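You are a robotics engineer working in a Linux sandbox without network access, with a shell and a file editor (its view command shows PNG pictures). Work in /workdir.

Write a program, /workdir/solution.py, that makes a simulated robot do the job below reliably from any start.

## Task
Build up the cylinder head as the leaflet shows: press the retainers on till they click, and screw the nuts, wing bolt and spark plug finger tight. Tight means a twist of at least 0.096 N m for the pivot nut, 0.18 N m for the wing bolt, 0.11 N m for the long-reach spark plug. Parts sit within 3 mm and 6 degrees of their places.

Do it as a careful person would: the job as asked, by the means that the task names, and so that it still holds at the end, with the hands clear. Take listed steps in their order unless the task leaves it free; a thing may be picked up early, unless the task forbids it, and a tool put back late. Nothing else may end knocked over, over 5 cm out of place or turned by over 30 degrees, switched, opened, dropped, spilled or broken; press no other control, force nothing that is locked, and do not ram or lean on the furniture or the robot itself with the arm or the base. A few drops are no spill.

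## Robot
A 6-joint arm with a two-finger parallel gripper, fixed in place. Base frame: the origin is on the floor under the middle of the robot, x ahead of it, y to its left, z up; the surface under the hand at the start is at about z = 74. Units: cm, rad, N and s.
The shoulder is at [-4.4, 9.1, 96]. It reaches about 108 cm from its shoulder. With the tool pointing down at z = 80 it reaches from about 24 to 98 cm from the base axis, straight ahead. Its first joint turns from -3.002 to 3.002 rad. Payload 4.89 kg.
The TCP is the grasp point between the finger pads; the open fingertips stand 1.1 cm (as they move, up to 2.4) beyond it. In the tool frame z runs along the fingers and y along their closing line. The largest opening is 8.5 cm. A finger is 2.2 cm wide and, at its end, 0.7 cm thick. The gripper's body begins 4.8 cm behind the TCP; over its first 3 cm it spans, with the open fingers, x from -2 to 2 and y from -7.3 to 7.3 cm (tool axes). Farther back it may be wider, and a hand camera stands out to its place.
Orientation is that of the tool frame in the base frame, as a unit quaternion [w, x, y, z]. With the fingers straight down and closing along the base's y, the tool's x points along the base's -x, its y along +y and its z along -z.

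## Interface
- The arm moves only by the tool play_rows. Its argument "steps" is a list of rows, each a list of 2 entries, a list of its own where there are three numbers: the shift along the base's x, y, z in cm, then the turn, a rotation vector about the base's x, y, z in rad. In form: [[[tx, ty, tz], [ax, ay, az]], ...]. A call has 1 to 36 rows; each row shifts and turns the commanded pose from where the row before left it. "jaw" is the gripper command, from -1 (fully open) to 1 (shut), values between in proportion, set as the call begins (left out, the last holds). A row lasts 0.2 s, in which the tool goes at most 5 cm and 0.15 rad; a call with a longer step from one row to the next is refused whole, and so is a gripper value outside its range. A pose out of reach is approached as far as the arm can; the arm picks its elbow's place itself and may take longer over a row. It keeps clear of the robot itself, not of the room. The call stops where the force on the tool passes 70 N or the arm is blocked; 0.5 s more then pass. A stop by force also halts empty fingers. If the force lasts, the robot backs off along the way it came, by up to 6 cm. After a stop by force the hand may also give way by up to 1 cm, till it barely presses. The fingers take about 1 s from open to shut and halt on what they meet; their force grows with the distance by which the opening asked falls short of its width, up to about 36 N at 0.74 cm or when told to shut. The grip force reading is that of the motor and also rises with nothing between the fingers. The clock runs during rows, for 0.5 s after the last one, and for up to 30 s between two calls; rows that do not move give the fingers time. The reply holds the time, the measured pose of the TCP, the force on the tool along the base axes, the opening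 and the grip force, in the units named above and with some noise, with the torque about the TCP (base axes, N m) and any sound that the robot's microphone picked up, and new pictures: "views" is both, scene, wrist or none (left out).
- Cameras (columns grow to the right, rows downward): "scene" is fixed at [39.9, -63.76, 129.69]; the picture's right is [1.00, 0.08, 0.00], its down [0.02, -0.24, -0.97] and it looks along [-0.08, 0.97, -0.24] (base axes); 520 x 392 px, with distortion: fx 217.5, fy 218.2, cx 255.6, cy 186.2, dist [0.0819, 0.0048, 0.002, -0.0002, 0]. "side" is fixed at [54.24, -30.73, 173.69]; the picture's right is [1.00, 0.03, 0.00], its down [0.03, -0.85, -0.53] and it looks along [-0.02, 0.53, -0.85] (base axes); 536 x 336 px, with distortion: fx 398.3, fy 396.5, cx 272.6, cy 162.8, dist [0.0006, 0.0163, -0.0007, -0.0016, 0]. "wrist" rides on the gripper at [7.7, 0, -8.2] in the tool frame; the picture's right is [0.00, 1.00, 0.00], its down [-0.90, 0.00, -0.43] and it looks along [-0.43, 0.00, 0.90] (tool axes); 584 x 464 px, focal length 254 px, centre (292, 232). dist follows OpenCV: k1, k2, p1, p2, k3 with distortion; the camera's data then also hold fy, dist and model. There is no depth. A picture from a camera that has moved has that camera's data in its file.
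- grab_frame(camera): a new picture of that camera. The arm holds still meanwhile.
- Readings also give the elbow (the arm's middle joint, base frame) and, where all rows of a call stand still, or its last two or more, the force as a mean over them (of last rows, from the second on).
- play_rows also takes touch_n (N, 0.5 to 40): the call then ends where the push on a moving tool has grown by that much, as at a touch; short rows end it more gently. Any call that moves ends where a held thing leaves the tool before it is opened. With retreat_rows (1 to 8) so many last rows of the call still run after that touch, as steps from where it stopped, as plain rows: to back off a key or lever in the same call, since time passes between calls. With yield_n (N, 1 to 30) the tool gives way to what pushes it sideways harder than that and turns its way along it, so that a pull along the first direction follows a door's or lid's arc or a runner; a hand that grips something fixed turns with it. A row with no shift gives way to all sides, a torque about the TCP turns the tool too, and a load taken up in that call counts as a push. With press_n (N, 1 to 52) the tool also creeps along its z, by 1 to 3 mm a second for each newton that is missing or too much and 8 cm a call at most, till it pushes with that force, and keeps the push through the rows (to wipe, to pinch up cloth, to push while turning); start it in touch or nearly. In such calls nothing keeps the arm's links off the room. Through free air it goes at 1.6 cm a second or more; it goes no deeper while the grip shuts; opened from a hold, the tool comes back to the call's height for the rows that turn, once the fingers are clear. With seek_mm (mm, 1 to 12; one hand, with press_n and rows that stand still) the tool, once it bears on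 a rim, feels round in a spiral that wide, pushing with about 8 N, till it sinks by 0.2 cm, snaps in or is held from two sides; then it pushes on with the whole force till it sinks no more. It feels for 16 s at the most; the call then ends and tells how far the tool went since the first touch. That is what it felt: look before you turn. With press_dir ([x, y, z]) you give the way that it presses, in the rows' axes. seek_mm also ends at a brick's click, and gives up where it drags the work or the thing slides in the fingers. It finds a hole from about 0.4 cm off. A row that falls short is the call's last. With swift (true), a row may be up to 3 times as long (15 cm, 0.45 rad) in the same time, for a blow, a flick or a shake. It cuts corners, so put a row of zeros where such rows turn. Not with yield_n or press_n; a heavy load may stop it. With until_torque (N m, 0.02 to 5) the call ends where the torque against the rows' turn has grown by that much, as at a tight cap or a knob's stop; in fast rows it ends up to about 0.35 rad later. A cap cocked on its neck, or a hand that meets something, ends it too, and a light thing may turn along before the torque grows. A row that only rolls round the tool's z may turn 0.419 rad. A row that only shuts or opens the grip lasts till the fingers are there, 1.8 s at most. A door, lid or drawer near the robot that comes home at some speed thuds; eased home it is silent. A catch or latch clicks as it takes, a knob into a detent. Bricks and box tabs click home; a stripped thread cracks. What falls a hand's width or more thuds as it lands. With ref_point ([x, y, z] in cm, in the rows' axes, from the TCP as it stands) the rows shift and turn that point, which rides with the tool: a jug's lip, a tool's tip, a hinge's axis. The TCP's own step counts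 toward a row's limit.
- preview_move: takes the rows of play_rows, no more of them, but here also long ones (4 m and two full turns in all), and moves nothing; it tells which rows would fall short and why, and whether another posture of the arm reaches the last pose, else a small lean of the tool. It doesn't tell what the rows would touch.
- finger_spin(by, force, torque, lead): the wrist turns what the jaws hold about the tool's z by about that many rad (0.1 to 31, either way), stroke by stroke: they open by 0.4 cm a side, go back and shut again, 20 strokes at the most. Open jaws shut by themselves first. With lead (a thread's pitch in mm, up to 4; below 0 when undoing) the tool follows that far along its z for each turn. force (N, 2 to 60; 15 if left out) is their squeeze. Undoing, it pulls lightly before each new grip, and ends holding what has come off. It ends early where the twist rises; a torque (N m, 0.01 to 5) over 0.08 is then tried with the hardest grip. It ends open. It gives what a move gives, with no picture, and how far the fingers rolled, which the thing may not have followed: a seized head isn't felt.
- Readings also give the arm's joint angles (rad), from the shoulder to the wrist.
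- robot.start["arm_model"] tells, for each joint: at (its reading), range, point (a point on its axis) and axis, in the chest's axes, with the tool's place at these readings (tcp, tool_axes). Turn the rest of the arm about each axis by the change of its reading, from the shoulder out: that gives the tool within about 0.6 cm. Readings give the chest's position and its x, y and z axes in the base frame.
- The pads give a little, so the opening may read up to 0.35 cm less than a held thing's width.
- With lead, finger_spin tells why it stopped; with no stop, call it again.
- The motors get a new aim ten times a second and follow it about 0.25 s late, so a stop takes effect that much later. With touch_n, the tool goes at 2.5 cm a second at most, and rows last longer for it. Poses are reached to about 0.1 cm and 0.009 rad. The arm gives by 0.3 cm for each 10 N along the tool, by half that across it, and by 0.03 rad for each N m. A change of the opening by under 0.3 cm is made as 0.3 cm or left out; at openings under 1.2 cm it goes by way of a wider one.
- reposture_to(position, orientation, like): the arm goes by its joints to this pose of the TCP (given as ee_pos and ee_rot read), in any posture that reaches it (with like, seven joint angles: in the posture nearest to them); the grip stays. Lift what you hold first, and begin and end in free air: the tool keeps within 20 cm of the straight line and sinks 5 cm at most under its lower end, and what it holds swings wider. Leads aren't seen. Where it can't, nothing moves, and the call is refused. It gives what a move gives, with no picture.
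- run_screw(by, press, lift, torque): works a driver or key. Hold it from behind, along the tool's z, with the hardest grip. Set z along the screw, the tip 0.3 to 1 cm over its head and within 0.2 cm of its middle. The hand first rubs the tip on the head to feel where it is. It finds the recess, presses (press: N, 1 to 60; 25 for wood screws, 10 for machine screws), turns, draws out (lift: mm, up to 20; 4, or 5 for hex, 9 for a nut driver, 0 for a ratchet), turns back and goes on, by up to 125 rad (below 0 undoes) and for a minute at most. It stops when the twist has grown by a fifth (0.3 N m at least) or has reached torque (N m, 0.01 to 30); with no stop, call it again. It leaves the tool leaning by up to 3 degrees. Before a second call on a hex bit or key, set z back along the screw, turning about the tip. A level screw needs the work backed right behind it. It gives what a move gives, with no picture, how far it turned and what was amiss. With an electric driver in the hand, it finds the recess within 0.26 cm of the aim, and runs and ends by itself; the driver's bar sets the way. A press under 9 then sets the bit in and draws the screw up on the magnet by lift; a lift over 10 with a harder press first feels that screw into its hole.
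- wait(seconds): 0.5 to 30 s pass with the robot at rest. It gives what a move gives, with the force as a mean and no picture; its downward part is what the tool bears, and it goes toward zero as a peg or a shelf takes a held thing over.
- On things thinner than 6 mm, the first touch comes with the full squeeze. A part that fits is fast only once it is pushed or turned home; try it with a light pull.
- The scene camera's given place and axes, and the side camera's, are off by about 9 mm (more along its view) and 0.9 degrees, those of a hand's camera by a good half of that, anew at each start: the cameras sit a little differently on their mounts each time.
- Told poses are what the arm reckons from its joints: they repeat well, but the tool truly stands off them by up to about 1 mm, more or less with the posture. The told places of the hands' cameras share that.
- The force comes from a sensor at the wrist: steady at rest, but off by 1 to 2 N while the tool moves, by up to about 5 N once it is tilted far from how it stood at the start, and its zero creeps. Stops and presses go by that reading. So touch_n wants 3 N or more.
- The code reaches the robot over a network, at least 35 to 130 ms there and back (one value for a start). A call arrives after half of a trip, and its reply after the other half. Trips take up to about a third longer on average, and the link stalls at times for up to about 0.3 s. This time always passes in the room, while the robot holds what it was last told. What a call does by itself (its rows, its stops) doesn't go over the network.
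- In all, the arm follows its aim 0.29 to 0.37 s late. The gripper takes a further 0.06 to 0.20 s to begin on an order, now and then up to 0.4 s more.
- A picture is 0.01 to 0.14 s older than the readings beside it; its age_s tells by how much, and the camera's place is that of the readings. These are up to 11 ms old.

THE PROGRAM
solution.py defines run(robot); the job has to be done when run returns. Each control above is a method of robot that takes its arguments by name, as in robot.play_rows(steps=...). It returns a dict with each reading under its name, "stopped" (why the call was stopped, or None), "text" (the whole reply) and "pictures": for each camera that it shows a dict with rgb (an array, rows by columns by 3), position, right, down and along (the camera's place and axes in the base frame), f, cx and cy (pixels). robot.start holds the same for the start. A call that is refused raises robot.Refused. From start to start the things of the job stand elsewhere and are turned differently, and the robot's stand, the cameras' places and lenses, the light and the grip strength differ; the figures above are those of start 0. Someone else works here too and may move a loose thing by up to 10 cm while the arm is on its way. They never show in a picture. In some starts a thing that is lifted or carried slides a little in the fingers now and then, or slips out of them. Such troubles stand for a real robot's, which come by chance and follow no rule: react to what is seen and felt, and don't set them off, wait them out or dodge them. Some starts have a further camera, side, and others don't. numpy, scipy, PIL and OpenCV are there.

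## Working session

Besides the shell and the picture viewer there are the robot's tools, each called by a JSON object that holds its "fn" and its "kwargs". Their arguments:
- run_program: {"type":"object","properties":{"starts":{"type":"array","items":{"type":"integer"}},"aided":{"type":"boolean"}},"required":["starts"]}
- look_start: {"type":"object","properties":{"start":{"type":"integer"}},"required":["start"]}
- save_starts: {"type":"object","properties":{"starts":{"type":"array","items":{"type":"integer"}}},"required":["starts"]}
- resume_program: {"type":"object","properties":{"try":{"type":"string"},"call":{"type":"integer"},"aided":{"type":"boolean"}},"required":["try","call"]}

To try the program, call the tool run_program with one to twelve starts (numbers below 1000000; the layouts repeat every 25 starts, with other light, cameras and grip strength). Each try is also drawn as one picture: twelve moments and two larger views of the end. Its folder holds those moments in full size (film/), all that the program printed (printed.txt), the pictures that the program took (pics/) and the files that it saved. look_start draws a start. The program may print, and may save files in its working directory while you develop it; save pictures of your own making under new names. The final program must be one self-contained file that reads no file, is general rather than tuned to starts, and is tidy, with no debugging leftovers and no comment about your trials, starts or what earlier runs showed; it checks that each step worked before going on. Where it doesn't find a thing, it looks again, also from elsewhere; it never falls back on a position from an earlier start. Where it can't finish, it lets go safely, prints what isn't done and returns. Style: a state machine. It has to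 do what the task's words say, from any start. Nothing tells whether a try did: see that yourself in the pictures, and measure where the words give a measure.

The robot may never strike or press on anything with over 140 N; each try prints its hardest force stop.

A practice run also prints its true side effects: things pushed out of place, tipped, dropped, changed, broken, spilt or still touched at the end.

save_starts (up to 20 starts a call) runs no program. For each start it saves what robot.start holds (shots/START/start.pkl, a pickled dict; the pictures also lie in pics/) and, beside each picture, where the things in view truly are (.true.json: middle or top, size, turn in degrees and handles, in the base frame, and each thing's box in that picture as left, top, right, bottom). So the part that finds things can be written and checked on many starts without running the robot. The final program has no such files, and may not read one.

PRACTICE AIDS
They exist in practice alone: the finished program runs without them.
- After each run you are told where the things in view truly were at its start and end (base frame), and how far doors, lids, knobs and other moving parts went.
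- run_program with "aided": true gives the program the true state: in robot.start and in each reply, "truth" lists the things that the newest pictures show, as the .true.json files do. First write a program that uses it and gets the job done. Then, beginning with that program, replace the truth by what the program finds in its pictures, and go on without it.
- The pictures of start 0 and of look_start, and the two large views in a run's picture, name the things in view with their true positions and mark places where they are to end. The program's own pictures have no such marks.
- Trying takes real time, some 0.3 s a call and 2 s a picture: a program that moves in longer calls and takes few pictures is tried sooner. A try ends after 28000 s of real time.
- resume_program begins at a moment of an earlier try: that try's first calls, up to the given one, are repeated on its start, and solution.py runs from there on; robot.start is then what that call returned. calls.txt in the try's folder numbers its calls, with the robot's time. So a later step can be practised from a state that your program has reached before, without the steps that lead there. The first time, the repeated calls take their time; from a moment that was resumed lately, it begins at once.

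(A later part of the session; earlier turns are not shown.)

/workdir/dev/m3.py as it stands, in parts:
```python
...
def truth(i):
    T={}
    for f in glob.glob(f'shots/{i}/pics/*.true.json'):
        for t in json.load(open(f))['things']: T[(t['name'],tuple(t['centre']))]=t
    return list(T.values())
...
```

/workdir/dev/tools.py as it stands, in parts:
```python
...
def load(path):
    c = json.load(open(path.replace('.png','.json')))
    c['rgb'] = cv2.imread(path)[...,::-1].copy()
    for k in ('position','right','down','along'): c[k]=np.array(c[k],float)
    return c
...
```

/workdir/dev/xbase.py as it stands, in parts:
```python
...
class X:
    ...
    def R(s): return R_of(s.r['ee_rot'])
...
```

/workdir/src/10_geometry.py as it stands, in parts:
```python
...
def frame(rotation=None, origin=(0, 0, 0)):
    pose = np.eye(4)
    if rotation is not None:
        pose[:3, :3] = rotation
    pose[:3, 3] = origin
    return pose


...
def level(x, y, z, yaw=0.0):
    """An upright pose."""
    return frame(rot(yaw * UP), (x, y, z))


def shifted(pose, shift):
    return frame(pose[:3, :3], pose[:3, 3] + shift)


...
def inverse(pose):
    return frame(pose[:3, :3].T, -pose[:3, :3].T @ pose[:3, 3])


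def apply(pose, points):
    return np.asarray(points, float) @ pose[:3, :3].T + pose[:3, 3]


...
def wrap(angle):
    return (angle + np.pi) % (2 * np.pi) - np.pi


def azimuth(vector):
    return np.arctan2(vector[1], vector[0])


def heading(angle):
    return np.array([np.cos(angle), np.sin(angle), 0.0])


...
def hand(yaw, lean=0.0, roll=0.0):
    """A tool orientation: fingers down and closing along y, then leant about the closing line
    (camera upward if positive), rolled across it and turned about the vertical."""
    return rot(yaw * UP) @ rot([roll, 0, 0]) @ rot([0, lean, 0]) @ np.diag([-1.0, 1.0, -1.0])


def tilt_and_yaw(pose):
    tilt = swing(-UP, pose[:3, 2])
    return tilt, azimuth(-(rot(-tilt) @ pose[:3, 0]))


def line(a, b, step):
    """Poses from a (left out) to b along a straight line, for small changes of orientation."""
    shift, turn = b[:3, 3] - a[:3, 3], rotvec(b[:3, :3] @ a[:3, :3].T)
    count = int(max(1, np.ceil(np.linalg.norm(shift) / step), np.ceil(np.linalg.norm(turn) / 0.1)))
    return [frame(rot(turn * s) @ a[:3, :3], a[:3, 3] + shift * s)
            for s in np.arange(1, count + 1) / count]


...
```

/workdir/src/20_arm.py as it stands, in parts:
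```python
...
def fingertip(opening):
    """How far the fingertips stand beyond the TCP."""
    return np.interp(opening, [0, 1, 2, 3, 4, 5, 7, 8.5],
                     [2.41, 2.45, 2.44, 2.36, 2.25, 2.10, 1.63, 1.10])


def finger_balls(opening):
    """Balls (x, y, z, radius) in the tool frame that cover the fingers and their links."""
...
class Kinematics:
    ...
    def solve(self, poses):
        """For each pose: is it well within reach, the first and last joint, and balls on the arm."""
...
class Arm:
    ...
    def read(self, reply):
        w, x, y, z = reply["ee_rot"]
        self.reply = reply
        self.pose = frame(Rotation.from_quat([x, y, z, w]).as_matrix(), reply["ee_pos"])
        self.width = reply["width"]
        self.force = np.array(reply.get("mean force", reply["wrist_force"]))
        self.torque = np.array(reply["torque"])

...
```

```bash
cd /workdir && df -h . | tail -1 && du -sh runs && cat > src/30_bench.py <<'EOF'
# ---------------------------------------------------------------------------------------------
# What stands on the bench
# ---------------------------------------------------------------------------------------------

# Boxes (x0, x1, y0, y1, z0, z1) that cover each thing in its own frame. A part's frame has its
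# origin at the end that goes on first and its z upward when fitted. The head's frame has its origin
# on the table under the centre post, x toward the valves and the plug hole toward -y.
BOXES = {
    "spring": [(-1.15, 1.15, -1.15, 1.15, 0, 2.4)],
    "retainer": [(-1.2, 1.2, -1.2, 1.2, 0, 1.1)],
    "nut": [(-0.95, 0.95, -0.95, 0.95, 0, 1.2)],
    "rod": [(-0.3, 0.3, -0.3, 0.3, 0, 10.5)],
    "rocker": [(-3.1, 3.25, -0.75, 0.75, 0, 1.4), (-0.9, 0.9, -0.95, 0.95, 0, 1.4)],
    "gasket": [(-5.35, 5.35, -5.75, 5.75, 0, 0.3)],
    "cover": [(-5.3, 5.3, -5.7, 5.7, 0, 6.6), (-1.7, 1.7, -2.3, 2.3, 6.6, 8.1)],
    "bolt": [(-0.3, 0.3, -0.3, 0.3, 0, 8), (-1.8, 1.8, -0.9, 0.9, 7.9, 9.7)],
    "plug": [(-0.7, 0.7, -0.7, 0.7, 0, 8.1), (-1.1, 1.1, -1.1, 1.1, 1.9, 4.05)],
    "head": [(-6.9, 6.9, -12, 7.7, 0, 0.6), (-4.8, 4.8, -5.2, 5.2, 0, 10.8),
             (-5.35, 5.35, -5.75, 5.75, 8.8, 10), (-3.2, 3.2, -11.3, -5, 0, 8.5),
             (-3, 3, 5, 8, 2.5, 8.5), (-0.8, 0.8, -3.4, 3.4, 10, 16), (2, 3.2, -3.2, 3.2, 10, 13.5)]
            + [(x - 0.6, x + 0.6, y - 0.6, y + 0.6, 0, 1.2) for x in (-6.1, 6.1) for y in (-11.15, 6.8)],
    "rack": [(-1.6, 1.6, -9.9, 9.9, 0, 3)],
    "stand": [(-5.8, 5.8, -4, 4, 0, 1.4)],
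    "leaflet": [(0, 33, -21.3, 21.3, -25, 0.2)],
}
SHAFTS = ("rod", "bolt", "plug")
LEAFLET_SLOPE = 54 * DEG


class Thing:
    def __init__(self, kind, pose):
        self.kind, self.pose = kind, pose
        self.fitted = False
        boxes = np.array(BOXES[kind], float).reshape(-1, 3, 2)
        self.centres, self.halves = boxes.mean(2), (boxes[..., 1] - boxes[..., 0]) / 2
        self.local_middle = (boxes[..., 0].min(0) + boxes[..., 1].max(0)) / 2

    @property
    def middle(self):
        return apply(self.pose, self.local_middle)

    @property
    def upright(self):
        return self.pose[2, 2] > 0.95

    def points(self):
        """Points all over the thing's boxes, in its own frame."""
        grids = [itertools.product(*[np.linspace(c - h, c + h, int(h / 1.2) + 2)
                                     for c, h in zip(centre, half)])
                 for centre, half in zip(self.centres, self.halves)]
        return np.array([point for grid in grids for point in grid])

    def distance(self, points):
        """How far each point is from the thing; negative inside it."""
        local = (points - self.pose[:3, 3]) @ self.pose[:3, :3]
        excess = np.abs(local[..., None, :] - self.centres) - self.halves
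        return (np.linalg.norm(np.maximum(excess, 0), axis=-1)
                + np.minimum(excess.max(-1), 0)).min(-1)


class Bench:
    """The table's height and the things on it, as far as they have been found."""

    def __init__(self, table):
        self.table = table
        self.things = []

    def all(self, kind):
        return [thing for thing in self.things if thing.kind == kind]

    def loose(self, kind):
        return [thing for thing in self.all(kind) if not thing.fitted]

    @property
    def head(self):
        return self.all("head")[0]

    def distance(self, points, skip=()):
        """How far each point is from the nearest thing."""
        nearest = np.full(np.shape(points)[:-1], 99.0)
        for thing in self.things:
            if thing not in skip:
                nearest = np.minimum(nearest, thing.distance(points))
        return nearest


EOF
cat > src/40_planner.py <<'EOF'
# ---------------------------------------------------------------------------------------------
# Planning: clearance, routes and grasps
# ---------------------------------------------------------------------------------------------

ARM_RADIUS = 5.5
TRAVEL_MARGIN = 1.8
APPROACH = 5.0


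class Hold:
    """A way to take a part: a point between the pads and the closing line (None: any across its
    axis), both in the part's frame, the width there, the fingertips' least height over what the
    part rests on, and whether the part can be fitted from this hold."""

    def __init__(self, point, closing, width, floor=0.15, depth=1.2, fits=False):
        self.point, self.closing = np.array(point, float), closing
        self.width, self.floor, self.depth, self.fits = width, floor, depth, fits


HOLDS = {
    "spring": [Hold((0, 0, 1.8), None, 2.3, depth=0.75, fits=True), Hold((0, 0, 1.2), None, 2.3)],
    "retainer": [Hold((0, 0, 0.7), None, 2.35, depth=0.45, fits=True),
                 Hold((0, 0, 0.55), None, 2.35)],
    "nut": [Hold((0, 0, 0.7), heading(k * 60 * DEG), 1.7, depth=0.45, fits=True) for k in range(3)]
           + [Hold((0, 0, 0.6), None, 1.96)],
    "rod": [Hold((0, 0, 9.7), None, 0.6, depth=1.0, fits=True), Hold((0, 0, 7.5), None, 0.6, 0.06),
            Hold((0, 0, 5.25), None, 0.6, 0.06)],
    "rocker": [Hold((0, 0, 0.8), (0, 1, 0), 1.9, depth=0.5, fits=True),
               Hold((0, 0, 0.7), (0, 1, 0), 1.9), Hold((0.05, 0, 0.7), (1, 0, 0), 6.35)],
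    "gasket": [Hold((x, 0, 0.15), (1, 0, 0), 0.7, 0.05, 0.25, True) for x in (-5, 5)]
              + [Hold((0, y, 0.15), (0, 1, 0), 0.7, 0.05, 0.25, True) for y in (-5.4, 5.4)],
    "cover": [Hold((0, 0, 7.5), (1, 0, 0), 3.35, depth=0.6, fits=True),
              Hold((0, 0, 7.5), (0, 1, 0), 4.6, depth=0.6, fits=True)],
    "bolt": [Hold((0, 0, 5.7), None, 0.6, fits=True), Hold((0, 0, 6.4), None, 0.6, 0.1),
             Hold((0, 0, 4.0), None, 0.6, 0.1)],
    "plug": [Hold((0, 0, 6.0), None, 1.2, fits=True), Hold((0, 0, 5.5), None, 1.2),
             Hold((0, 0, 3.4), None, 2.4), Hold((0, 0, 0.7), None, 1.4),
             Hold((0, 0, 4.05), (0, 0, 1), 8.1)],
}


class Grasp:
    def __init__(self, pose, hold, opening, direct, cost):
        self.pose, self.hold, self.opening = pose, hold, opening
        self.direct, self.cost = direct, cost


class Planner:
    def __init__(self, arm, bench):
        self.arm, self.bench = arm, bench
        self.kinematics = arm.kinematics

    def clearance(self, poses, opening, skip=(), load=None):
        """For each tool pose the room round the robot and the points it carries (tool frame);
        far below zero if the arm does not reach it."""
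        poses = np.asarray(poses).reshape(-1, 4, 4)
        balls = [finger_balls(opening), BODY_BALLS]
        if load is not None:
            balls.append(np.c_[load, np.zeros(len(load))])
        balls = np.vstack(balls)
        fine, _, _, links = self.kinematics.solve(poses)
        room = np.full(len(poses), -99.0)
        if fine.any():
            points = balls[:, :3] @ poses[fine, :3, :3].transpose(0, 2, 1) + poses[fine, None, :3, 3]
            points = np.concatenate([points, links[fine]], 1)
            radii = np.r_[balls[:, 3], np.full(links.shape[1], ARM_RADIUS)]
            over_table = points[..., 2] - self.bench.table + np.where(radii == 0, 0.6, 0)
            room[fine] = (np.minimum(self.bench.distance(points, skip), over_table) - radii).min(1)
        return room

    def sweep(self, a, b, step):
        """Poses from a to b on an arc round the base, with the wrist rolling the way that it can."""
        _, first, last, _ = self.kinematics.solve([a, b])
        ends = []
        for pose in (a, b):
            offset = pose[:3, 3] - self.kinematics.base
            tilt, yaw = tilt_and_yaw(pose)
            ends.append(np.r_[np.hypot(*offset[:2]), azimuth(offset), pose[2, 3], yaw, tilt])
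        start, change = ends[0], ends[1] - ends[0]
        natural = (first[1] - first[0]) - (last[1] - last[0])
        change[3] = natural + wrap(change[3] - natural)
        length = np.linalg.norm([change[0], change[1] * max(ends[0][0], ends[1][0]), change[2]])
        count = int(np.ceil(max(1, length / step, (abs(change[3]) + np.linalg.norm(change[4:])) / 0.14)))
        poses = []
        for share in np.arange(1, count + 1) / count:
            radius, angle, height, yaw, *tilt = start + share * change
            origin = self.kinematics.base * [1, 1, 0] + radius * heading(angle) + height * UP
            poses.append(frame(rot(tilt) @ hand(yaw), origin))
        return poses

    def route(self, goal, opening, skip=(), load=None):
        """Rows' poses from where the arm is to the goal: up, across and down."""
        start = self.arm.aim
        step = 4.0 if load is None else 3.0
        tight = min(0.2, self.clearance([start], opening, skip, load)[0] - 0.1)
        heights = self.bench.table + np.array([0, 9, 13, 17, 21, 25, 29, 34, 40])
        for pull, height in sorted(itertools.product((0, 8, 18), heights), key=lambda k: k[1] + 1.5 * k[0]):
            a, b = [shifted(pose, max(0, height - pose[2, 3]) * UP
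                            - pull * heading(azimuth(pose[:3, 3] - self.kinematics.base)))
                    for pose in (start, goal)]
            across = self.sweep(a, b, step)
            if self.clearance(across, opening, skip, load).min() < TRAVEL_MARGIN:
                continue
            if self.clearance(line(start, a, 2) + line(b, goal, 2), opening, skip, load).min() < tight:
                continue
            up = line(start, a, step) + [a] if not np.allclose(start, a) else []
            down = [b] + line(b, goal, step) if not np.allclose(goal, b) else []
            return up + across + down
        return None

    def grasp_pose(self, part, hold, rotation, opening):
        """The tool pose that has the hold's point between the pads, as deep as the table allows."""
        point = apply(part.pose, hold.point)
        across, closing, along = rotation.T
        sideways = -0.6 * np.clip(across[2] / 0.7, -1, 1) if part.kind in SHAFTS else 0.0
        overhang = (PAD_HALF_WIDTH * abs(across[2]) + sideways * across[2]
                    + (opening / 2 + PAD_THICKNESS) * abs(closing[2]))
        floor = self.bench.table + hold.floor
        depth = min(hold.depth, (point[2] - floor - overhang) / -along[2])
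        if depth < 0.08:
            return None
        return frame(rotation, point - sideways * across - (fingertip(hold.width) - depth) * along)

    def grasp_options(self, part, direct):
        """All grasps that fit the part's shape, whatever stands round it."""
        axis = part.pose[:3, 2]
        lying = abs(axis[2]) < 0.7
        for rank, hold in enumerate(HOLDS[part.kind]):
            if direct and not (hold.fits and (part.upright or part.kind in ("bolt", "plug"))):
                continue
            if hold.closing is not None:
                closing = part.pose[:3, :3] @ hold.closing
                yaws = azimuth(closing) + np.array([-90, 90]) * DEG
                if abs(closing[2]) > 0.35:
                    continue
            elif lying:
                yaws = azimuth(axis) + np.array([0] if direct else [0, np.pi])
            else:
                yaws = np.arange(24) * 15 * DEG
            if direct:
                tilts = [(lean, 0) for lean in ((45, 38, 30) if lying else (0,))]
            else:
                rolls = (0, 12, -12, 22, -22, 32, -32) if lying and hold.closing is None else (0,)
                tilts = itertools.product((0, 12, -12, 24, -24, 36, -36), rolls)
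            for (lean, roll), yaw, spare in itertools.product(tilts, yaws, (1.6, 0.8)):
                opening = min(hold.width + spare, MAX_OPENING)
                pose = self.grasp_pose(part, hold, hand(yaw, lean * DEG, roll * DEG), opening)
                if pose is not None:
                    awkward = (45 - lean) / 15 if direct and lying else (abs(lean) + 2 * abs(roll)) / 15
                    yield Grasp(pose, hold, opening, direct, awkward + 0.2 * rank + (spare < 1))

    def grasps(self, part, direct):
        """The grasps that have room, best first. A direct one lets the part be fitted at once."""
        options = list(self.grasp_options(part, direct))
        found = []
        for opening in {grasp.opening for grasp in options}:
            group = [grasp for grasp in options if grasp.opening == opening]
            room = np.full(len(group), 99.0)
            for rise in (0, 1.5, 3, APPROACH):
                alive = np.flatnonzero(room > 0.2)
                poses = [shifted(group[k].pose, rise * UP) for k in alive]
                room[alive] = np.minimum(room[alive], self.clearance(poses, opening, [part]))
            last = self.kinematics.solve([grasp.pose for grasp in group])[2]
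            for grasp, spare, roll in zip(group, room, last):
                if spare > 0.2:
                    grasp.cost += 4 * max(0, 0.7 - spare) + 0.15 * abs(roll - self.arm.roll())
                    found.append(grasp)
        return sorted(found, key=lambda grasp: grasp.cost)


EOF
cat > dev/aidlib.py <<'EOF'
KIND={'green':'spring','push':'rod','rocker':'rocker','cork':'gasket','red':'cover','spring':'retainer','pivot':'nut','wing':'bolt','long-reach':'plug','cylinder':'leaflet'}
def truth_thing(t):
    kind=KIND[t['name'].split()[0]]; c=np.array(t['centre'],float); yaw=t['yaw']*DEG; tilt=t['tilt']*DEG
    if kind=='leaflet':
        a=yaw+np.pi/2
        return Thing(kind,frame(rot(a*UP)@rot([0,-LEAFLET_SLOPE,0]),np.r_[c[:2],74]-9.65*heading(a)))
    if kind in('bolt','plug'): R=rot(yaw*UP)@rot([tilt,0,0])
    elif t['tilt']>20: R=rot(yaw*UP)@rot([tilt,0,0])
    elif kind in('rocker','gasket','cover'): R=rot((yaw+np.pi/2)*UP)
    else: R=rot(yaw*UP)
    th=Thing(kind,frame(R,c))
    mid=th.local_middle.copy()
    if kind=='rocker': mid[0]=0.05
    th.pose=frame(R,c-R@mid)
    if th.upright and abs(th.pose[2,3]-74)<0.12: th.pose[2,3]=74
    return th
def fixtures(things):
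    rods=[t for t in things if t['name']=='push rod']
    a=(rods[0]['yaw']+90)*DEG; R=rot(a*UP)
    r1=max([R.T@np.array(t['centre']) for t in rods],key=lambda v:v[1])
    H=frame(R,np.r_[(R@(r1-[8,-22,0]))[:2],74])
    return [Thing('head',H),Thing('rack',H@level(8,-29.4,0)),Thing('stand',H@level(-7,21,0))]
EOF
cat > dev/plan_test.py <<'EOF'
import sys,time,pickle; sys.path.insert(0,'dev')
import glob
for f in sorted(glob.glob('src/[1-4]*.py'))+['dev/aidlib.py']: exec(open(f).read())
from m3 import truth
class Rb: pass
for i in range(25):
    rb=Rb(); rb.start=pickle.load(open(f'shots/{i}/start.pkl','rb'))
    arm=Arm(rb); b=Bench(74); T=truth(i)
    b.things=fixtures(T)+[truth_thing(t) for t in T]
    P=Planner(arm,b); out=[]; t0=time.time()
    for k in ('spring','retainer','rod','rocker','nut','gasket','cover','bolt','plug'):
        for p in b.all(k):
            g=P.grasps(p,True)
            if not g:
                g=P.grasps(p,False)
                q=apply(inverse(b.head.pose),p.middle)
                out.append(f"{k}({q[0]:.0f},{q[1]:.0f}) r{np.hypot(*p.middle[:2]):.0f}:"+(f"{len(g)} c{g[0].cost:.1f} w{g[0].hold.width}" if g else 'NONE'))
            b.things.remove(p)
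    print(i,'%.1fs'%(time.time()-t0),out)
EOF
python3 dev/plan_test.py
```

```text
/dev/vda        252G  1.8G   80G   3% /
244M	runs
0 0.8s ['rocker(13,0) r80:18 c1.3 w1.9', 'rocker(12,-8) r81:28 c0.9 w1.9', 'bolt(14,-37) r93:112 c0.1 w0.6']
1 0.8s ['retainer(16,-25) r98:68 c0.9 w2.35', 'rocker(15,-35) r102:12 c1.8 w1.9', 'gasket(-7,21) r64:NONE', 'bolt(9,-3) r83:5 c4.1 w0.6']
2 0.6s ['gasket(-7,21) r56:NONE', 'bolt(-3,-54) r83:76 c0.2 w0.6']
3 0.9s ['gasket(-7,21) r55:NONE', 'bolt(-17,-39) r66:80 c0.0 w0.6', 'plug(7,-5) r69:32 c4.2 w1.4']
4 0.6s ['gasket(-7,21) r64:NONE']
5 0.5s []
6 0.6s ['rocker(16,-44) r100:24 c1.0 w1.9', 'gasket(-7,21) r66:NONE']
7 0.4s []
8 0.6s ['gasket(-7,21) r55:NONE']
9 0.6s ['gasket(-7,21) r58:NONE', 'bolt(-3,-28) r64:28 c0.5 w0.6']
10 0.6s ['gasket(-7,21) r56:NONE']
11 0.6s ['gasket(-7,21) r55:NONE']
12 0.7s ['rocker(4,-36) r86:8 c2.5 w6.35', 'nut(11,-22) r87:14 c0.6 w1.96', 'gasket(-7,21) r66:NONE']
13 0.8s ['gasket(-7,21) r64:NONE', 'plug(-12,-12) r65:215 c0.2 w1.2']
14 0.8s ['rocker(1,-51) r81:2 c3.5 w6.35', 'gasket(-7,21) r65:NONE', 'bolt(17,11) r84:118 c0.1 w0.6']
15 0.6s ['rocker(-10,-7) r54:13 c1.7 w1.9', 'gasket(-7,21) r55:NONE']
16 0.5s ['gasket(-7,21) r61:NONE']
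17 0.7s ['rocker(6,12) r78:16 c1.0 w6.35', 'plug(4,-18) r78:88 c0.3 w1.2']
18 0.9s ['retainer(13,-44) r97:120 c0.8 w2.35', 'gasket(-7,21) r66:NONE']
19 0.9s ['spring(14,-36) r99:159 c0.8 w2.3']
20 0.6s ['gasket(-7,21) r60:NONE']
21 0.9s ['retainer(8,-18) r77:20 c1.9 w2.35', 'nut(21,-41) r98:60 c0.9 w1.7', 'bolt(-20,-16) r51:90 c0.0 w0.6']
22 0.7s ['gasket(-7,21) r62:NONE', 'bolt(-10,-13) r58:81 c0.6 w0.6']
23 0.7s ['gasket(-7,21) r54:NONE', 'plug(12,-28) r85:70 c0.8 w1.4']
24 0.6s ['bolt(25,-34) r102:22 c1.8 w0.6']
```

```bash
cd /workdir; ls; ls src dev runs
```

```text
dev
pics
runs
shots
solution.py
src
start0
dev:
aidlib.py
ba.py
lay.py
m1.py
m2.py
m3.py
m4.py
plan_test.py
pr.sh
tools.py
x1.py
x10.py
x11.py
x12.py
x2.py
x3.py
x4.py
x5.py
x6.py
x7.py
x8.py
x9.py
xbase.py

runs:
002_start1
004_start1
005_start1
006_start0
007_start1
008_start1
009_start1
010_start1
011_start1
012_start1
013_start1
014_start15
015_start15
016_start15
017_start15
018_start15
019_start15
020_start15
021_start15
022_start15
023_start15
024_start15
025_start15
026_start15

src:
10_geometry.py
20_arm.py
30_bench.py
40_planner.py
```

```bash
cd /workdir; cat src/10_geometry.py src/20_arm.py
```

```text
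"""Builds up a cylinder head as its leaflet shows, guided by the wrist camera and by touch.

Lengths are in cm and angles in rad. A pose is a 4 x 4 matrix in the robot's base frame.
"""
import itertools

import cv2
import numpy as np
from scipy.optimize import least_squares
from scipy.spatial.transform import Rotation

# ---------------------------------------------------------------------------------------------
# Poses
# ---------------------------------------------------------------------------------------------

DEG = np.pi / 180
UP = np.array([0.0, 0.0, 1.0])


def frame(rotation=None, origin=(0, 0, 0)):
    pose = np.eye(4)
    if rotation is not None:
        pose[:3, :3] = rotation
    pose[:3, 3] = origin
    return pose


def rot(vector):
    return cv2.Rodrigues(np.asarray(vector, float))[0]


def rotvec(rotation):
    return Rotation.from_matrix(rotation).as_rotvec()


def level(x, y, z, yaw=0.0):
    """An upright pose."""
    return frame(rot(yaw * UP), (x, y, z))


def shifted(pose, shift):
    return frame(pose[:3, :3], pose[:3, 3] + shift)


def turned(pose, vector, pivot):
    """The pose turned by a rotation vector about a point."""
    rotation = rot(vector)
    return frame(rotation @ pose[:3, :3], pivot + rotation @ (pose[:3, 3] - pivot))


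def inverse(pose):
    return frame(pose[:3, :3].T, -pose[:3, :3].T @ pose[:3, 3])


def apply(pose, points):
    return np.asarray(points, float) @ pose[:3, :3].T + pose[:3, 3]


def unit(vectors):
    return vectors / np.maximum(np.linalg.norm(vectors, axis=-1, keepdims=True), 1e-9)


def wrap(angle):
    return (angle + np.pi) % (2 * np.pi) - np.pi


def azimuth(vector):
    return np.arctan2(vector[1], vector[0])


def heading(angle):
    return np.array([np.cos(angle), np.sin(angle), 0.0])


def swing(source, target):
    """The smallest rotation vector that takes one unit vector to another."""
    axis = np.cross(source, target)
    return unit(axis) * np.arctan2(np.linalg.norm(axis), np.dot(source, target))


def gap(a, b):
    """The level distance between two poses."""
    return np.hypot(*(a[:2, 3] - b[:2, 3]))


def hand(yaw, lean=0.0, roll=0.0):
    """A tool orientation: fingers down and closing along y, then leant about the closing line
    (camera upward if positive), rolled across it and turned about the vertical."""
    return rot(yaw * UP) @ rot([roll, 0, 0]) @ rot([0, lean, 0]) @ np.diag([-1.0, 1.0, -1.0])


def tilt_and_yaw(pose):
    tilt = swing(-UP, pose[:3, 2])
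    return tilt, azimuth(-(rot(-tilt) @ pose[:3, 0]))


def line(a, b, step):
    """Poses from a (left out) to b along a straight line, for small changes of orientation."""
    shift, turn = b[:3, 3] - a[:3, 3], rotvec(b[:3, :3] @ a[:3, :3].T)
    count = int(max(1, np.ceil(np.linalg.norm(shift) / step), np.ceil(np.linalg.norm(turn) / 0.1)))
    return [frame(rot(turn * s) @ a[:3, :3], a[:3, 3] + shift * s)
            for s in np.arange(1, count + 1) / count]


class Setback(Exception):
    """A step did not go as planned; the job tries again from a safe state."""


class Slip(Setback):
    """The held part left the fingers."""


# ---------------------------------------------------------------------------------------------
# The arm
# ---------------------------------------------------------------------------------------------

MAX_OPENING = 8.5
PAD_HALF_WIDTH = 1.1
PAD_THICKNESS = 0.7
ROLL_LIMIT = 2.88
STILL = [[0.0, 0.0, 0.0], [0.0, 0.0, 0.0]]


def fingertip(opening):
    """How far the fingertips stand beyond the TCP."""
    return np.interp(opening, [0, 1, 2, 3, 4, 5, 7, 8.5],
                     [2.41, 2.45, 2.44, 2.36, 2.25, 2.10, 1.63, 1.10])


def finger_balls(opening):
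    """Balls (x, y, z, radius) in the tool frame that cover the fingers and their links."""
    tip, half = fingertip(opening), opening / 2
    balls = []
    for back, thickness in ((0, 0.7), (0.7, 1.1), (1.5, 1.1), (2.3, 1.2), (3.1, 1.3), (3.9, 1.7)):
        balls += [(x, half + y, tip - back, 0.0)
                  for x in np.linspace(-PAD_HALF_WIDTH, PAD_HALF_WIDTH, 4) for y in (0, thickness)]
    share = opening / MAX_OPENING
    outer = np.linspace((half + 2.5, tip - 5.1), (5.5 + 0.9 * share, -6.8 - 1.5 * share), 6)
    inner = np.linspace((half + 0.9, tip - 4.6), (1.3, -8.2), 5)
    balls += [(x, y, z, 0.85) for y, z in outer for x in (-0.7, 0.7)]
    balls += [(x, y, z, 0.8) for y, z in inner for x in (-1.35, 1.35)]
    balls = np.array(balls)
    return np.vstack([balls, balls * [1, -1, 1, 1]])


BODY_BALLS = np.array(
    [(0, y, -7.0, 2.3) for y in (-3.6, -1.8, 0, 1.8, 3.6)]
    + [(0, 0, z, 4.4) for z in np.arange(-9.5, -20, -2.0)]
    + [(0, 0, z, 5.2) for z in (-21, -24, -27)]
    + [(8.5, 0, -9.7, 3.2), (5.5, 0, -11, 2.4)])


class Kinematics:
    """Closed-form joint angles of the arm in the posture that it starts in."""

    def __init__(self, start):
        model = start["arm_model"]
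        origin, axes = np.array(start["chest position"]), np.array(start["chest axes"])
        points = origin + np.array(model["point"]) @ axes
        joint_axes = np.array(model["axis"]) @ axes
        side = joint_axes[1]

        def span(a, b):
            return np.linalg.norm(np.cross(points[a] - points[b], side))

        self.base = points[0]
        self.upper, self.fore = span(3, 1), span(4, 3)
        self.fore_offset = (points[4] - points[0]) @ side
        self.offset = (points[6] - points[0]) @ side
        self.wrist = (points[5] - points[6]) @ joint_axes[5]
        self.tool = (origin + np.array(model["tcp"]) @ axes - points[5]) @ joint_axes[6]

    def solve(self, poses):
        """For each pose: is it well within reach, the first and last joint, and balls on the arm."""
        poses = np.asarray(poses).reshape(-1, 4, 4)
        across, along = poses[:, :3, 0], poses[:, :3, 2]
        centre = poses[:, :3, 3] - self.tool * along - self.base
        radius = np.maximum(np.hypot(centre[:, 0], centre[:, 1]), self.offset)
        first = np.arctan2(centre[:, 1], centre[:, 0]) - np.arcsin(self.offset / radius)
        out = np.stack([np.cos(first), np.sin(first), 0 * first], 1)
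        side = np.cross(UP, out)
        link = unit(np.cross(side, along))
        wrist = centre + self.wrist * link
        forward, height = (wrist * out).sum(1), wrist[:, 2]
        reach = np.hypot(forward, height)
        last = np.arctan2((np.cross(link, across) * along).sum(1), (link * across).sum(1))
        fine = ((reach < self.upper + self.fore - 0.6) & (reach > 19) & (forward > 10)
                & (abs(last) < ROLL_LIMIT) & (abs((side * along).sum(1)) < 0.9))
        cosine = (self.upper ** 2 + reach ** 2 - self.fore ** 2) / (2 * self.upper * reach)
        lift = (np.arctan2(forward, height) - np.arccos(np.clip(cosine, -1, 1)))[:, None]
        elbow = self.upper * (np.sin(lift) * out + np.cos(lift) * UP) + self.fore_offset * side
        fore_end = wrist + (self.fore_offset - self.offset) * side
        centres = [wrist, wrist + 2.5 * link, (wrist + centre) / 2, centre - 2.5 * link,
                   (wrist + fore_end) / 2, fore_end - 2 * side]
        centres += [fore_end + share * (elbow - fore_end) for share in (0, 0.15, 0.3, 0.5)]
        return fine, first, last, np.stack(centres, 1) + self.base


class Arm:
    """Plays poses as rows and keeps the newest readings."""

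    def __init__(self, robot):
        self.robot = robot
        self.kinematics = Kinematics(robot.start)
        self.read(robot.start)
        self.aim = self.pose
        self.opening = self.width

    def read(self, reply):
        w, x, y, z = reply["ee_rot"]
        self.reply = reply
        self.pose = frame(Rotation.from_quat([x, y, z, w]).as_matrix(), reply["ee_pos"])
        self.width = reply["width"]
        self.force = np.array(reply.get("mean force", reply["wrist_force"]))
        self.torque = np.array(reply["torque"])

    def call(self, rows, **options):
        """One call of play_rows. Tells whether it stopped early."""
        self.read(self.robot.play_rows(steps=rows, **options))
        stopped = self.reply["stopped"] or ""
        if "left the tool" in stopped:
            self.aim = self.pose
            raise Slip("the part slipped out of the fingers")
        if "out of reach" in self.reply["text"]:
            self.aim = self.pose
            raise Setback("a pose was out of reach")
        return bool(stopped)

    def play(self, poses, rest=0, **options):
        """Goes through the poses, one to a row. Tells whether a touch or a twist ended the move."""
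        rows = []
        for pose in poses:
            shift = np.round(pose[:3, 3] - self.aim[:3, 3], 2)
            turn = np.round(rotvec(pose[:3, :3] @ self.aim[:3, :3].T), 4)
            self.aim = frame(rot(turn) @ self.aim[:3, :3], self.aim[:3, 3] + shift)
            rows.append([shift.tolist(), turn.tolist()])
        rows += [STILL] * rest
        for first in range(0, len(rows), 36):
            if self.call(rows[first:first + 36], **options):
                self.aim = self.pose
                if "touch_n" not in options and "until_torque" not in options:
                    raise Setback("the arm was stopped on its way")
                return True
        return False

    def slide(self, shift, step=1.0, **options):
        """A straight move from the commanded pose."""
        return self.play(line(self.aim, shifted(self.aim, shift), step), **options)

    def rest(self, rows=3, **options):
        self.call([STILL] * rows, **options)

    def set_jaws(self, opening):
        self.opening = float(np.clip(opening, 0, MAX_OPENING))
        self.rest(1, jaw=1 - 2 * self.opening / MAX_OPENING)

    def picture(self):
        self.rest(1, views="wrist")
        return self.reply["pictures"]["wrist"]

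    def roll(self):
        return self.reply["joint angles"][-1]
```

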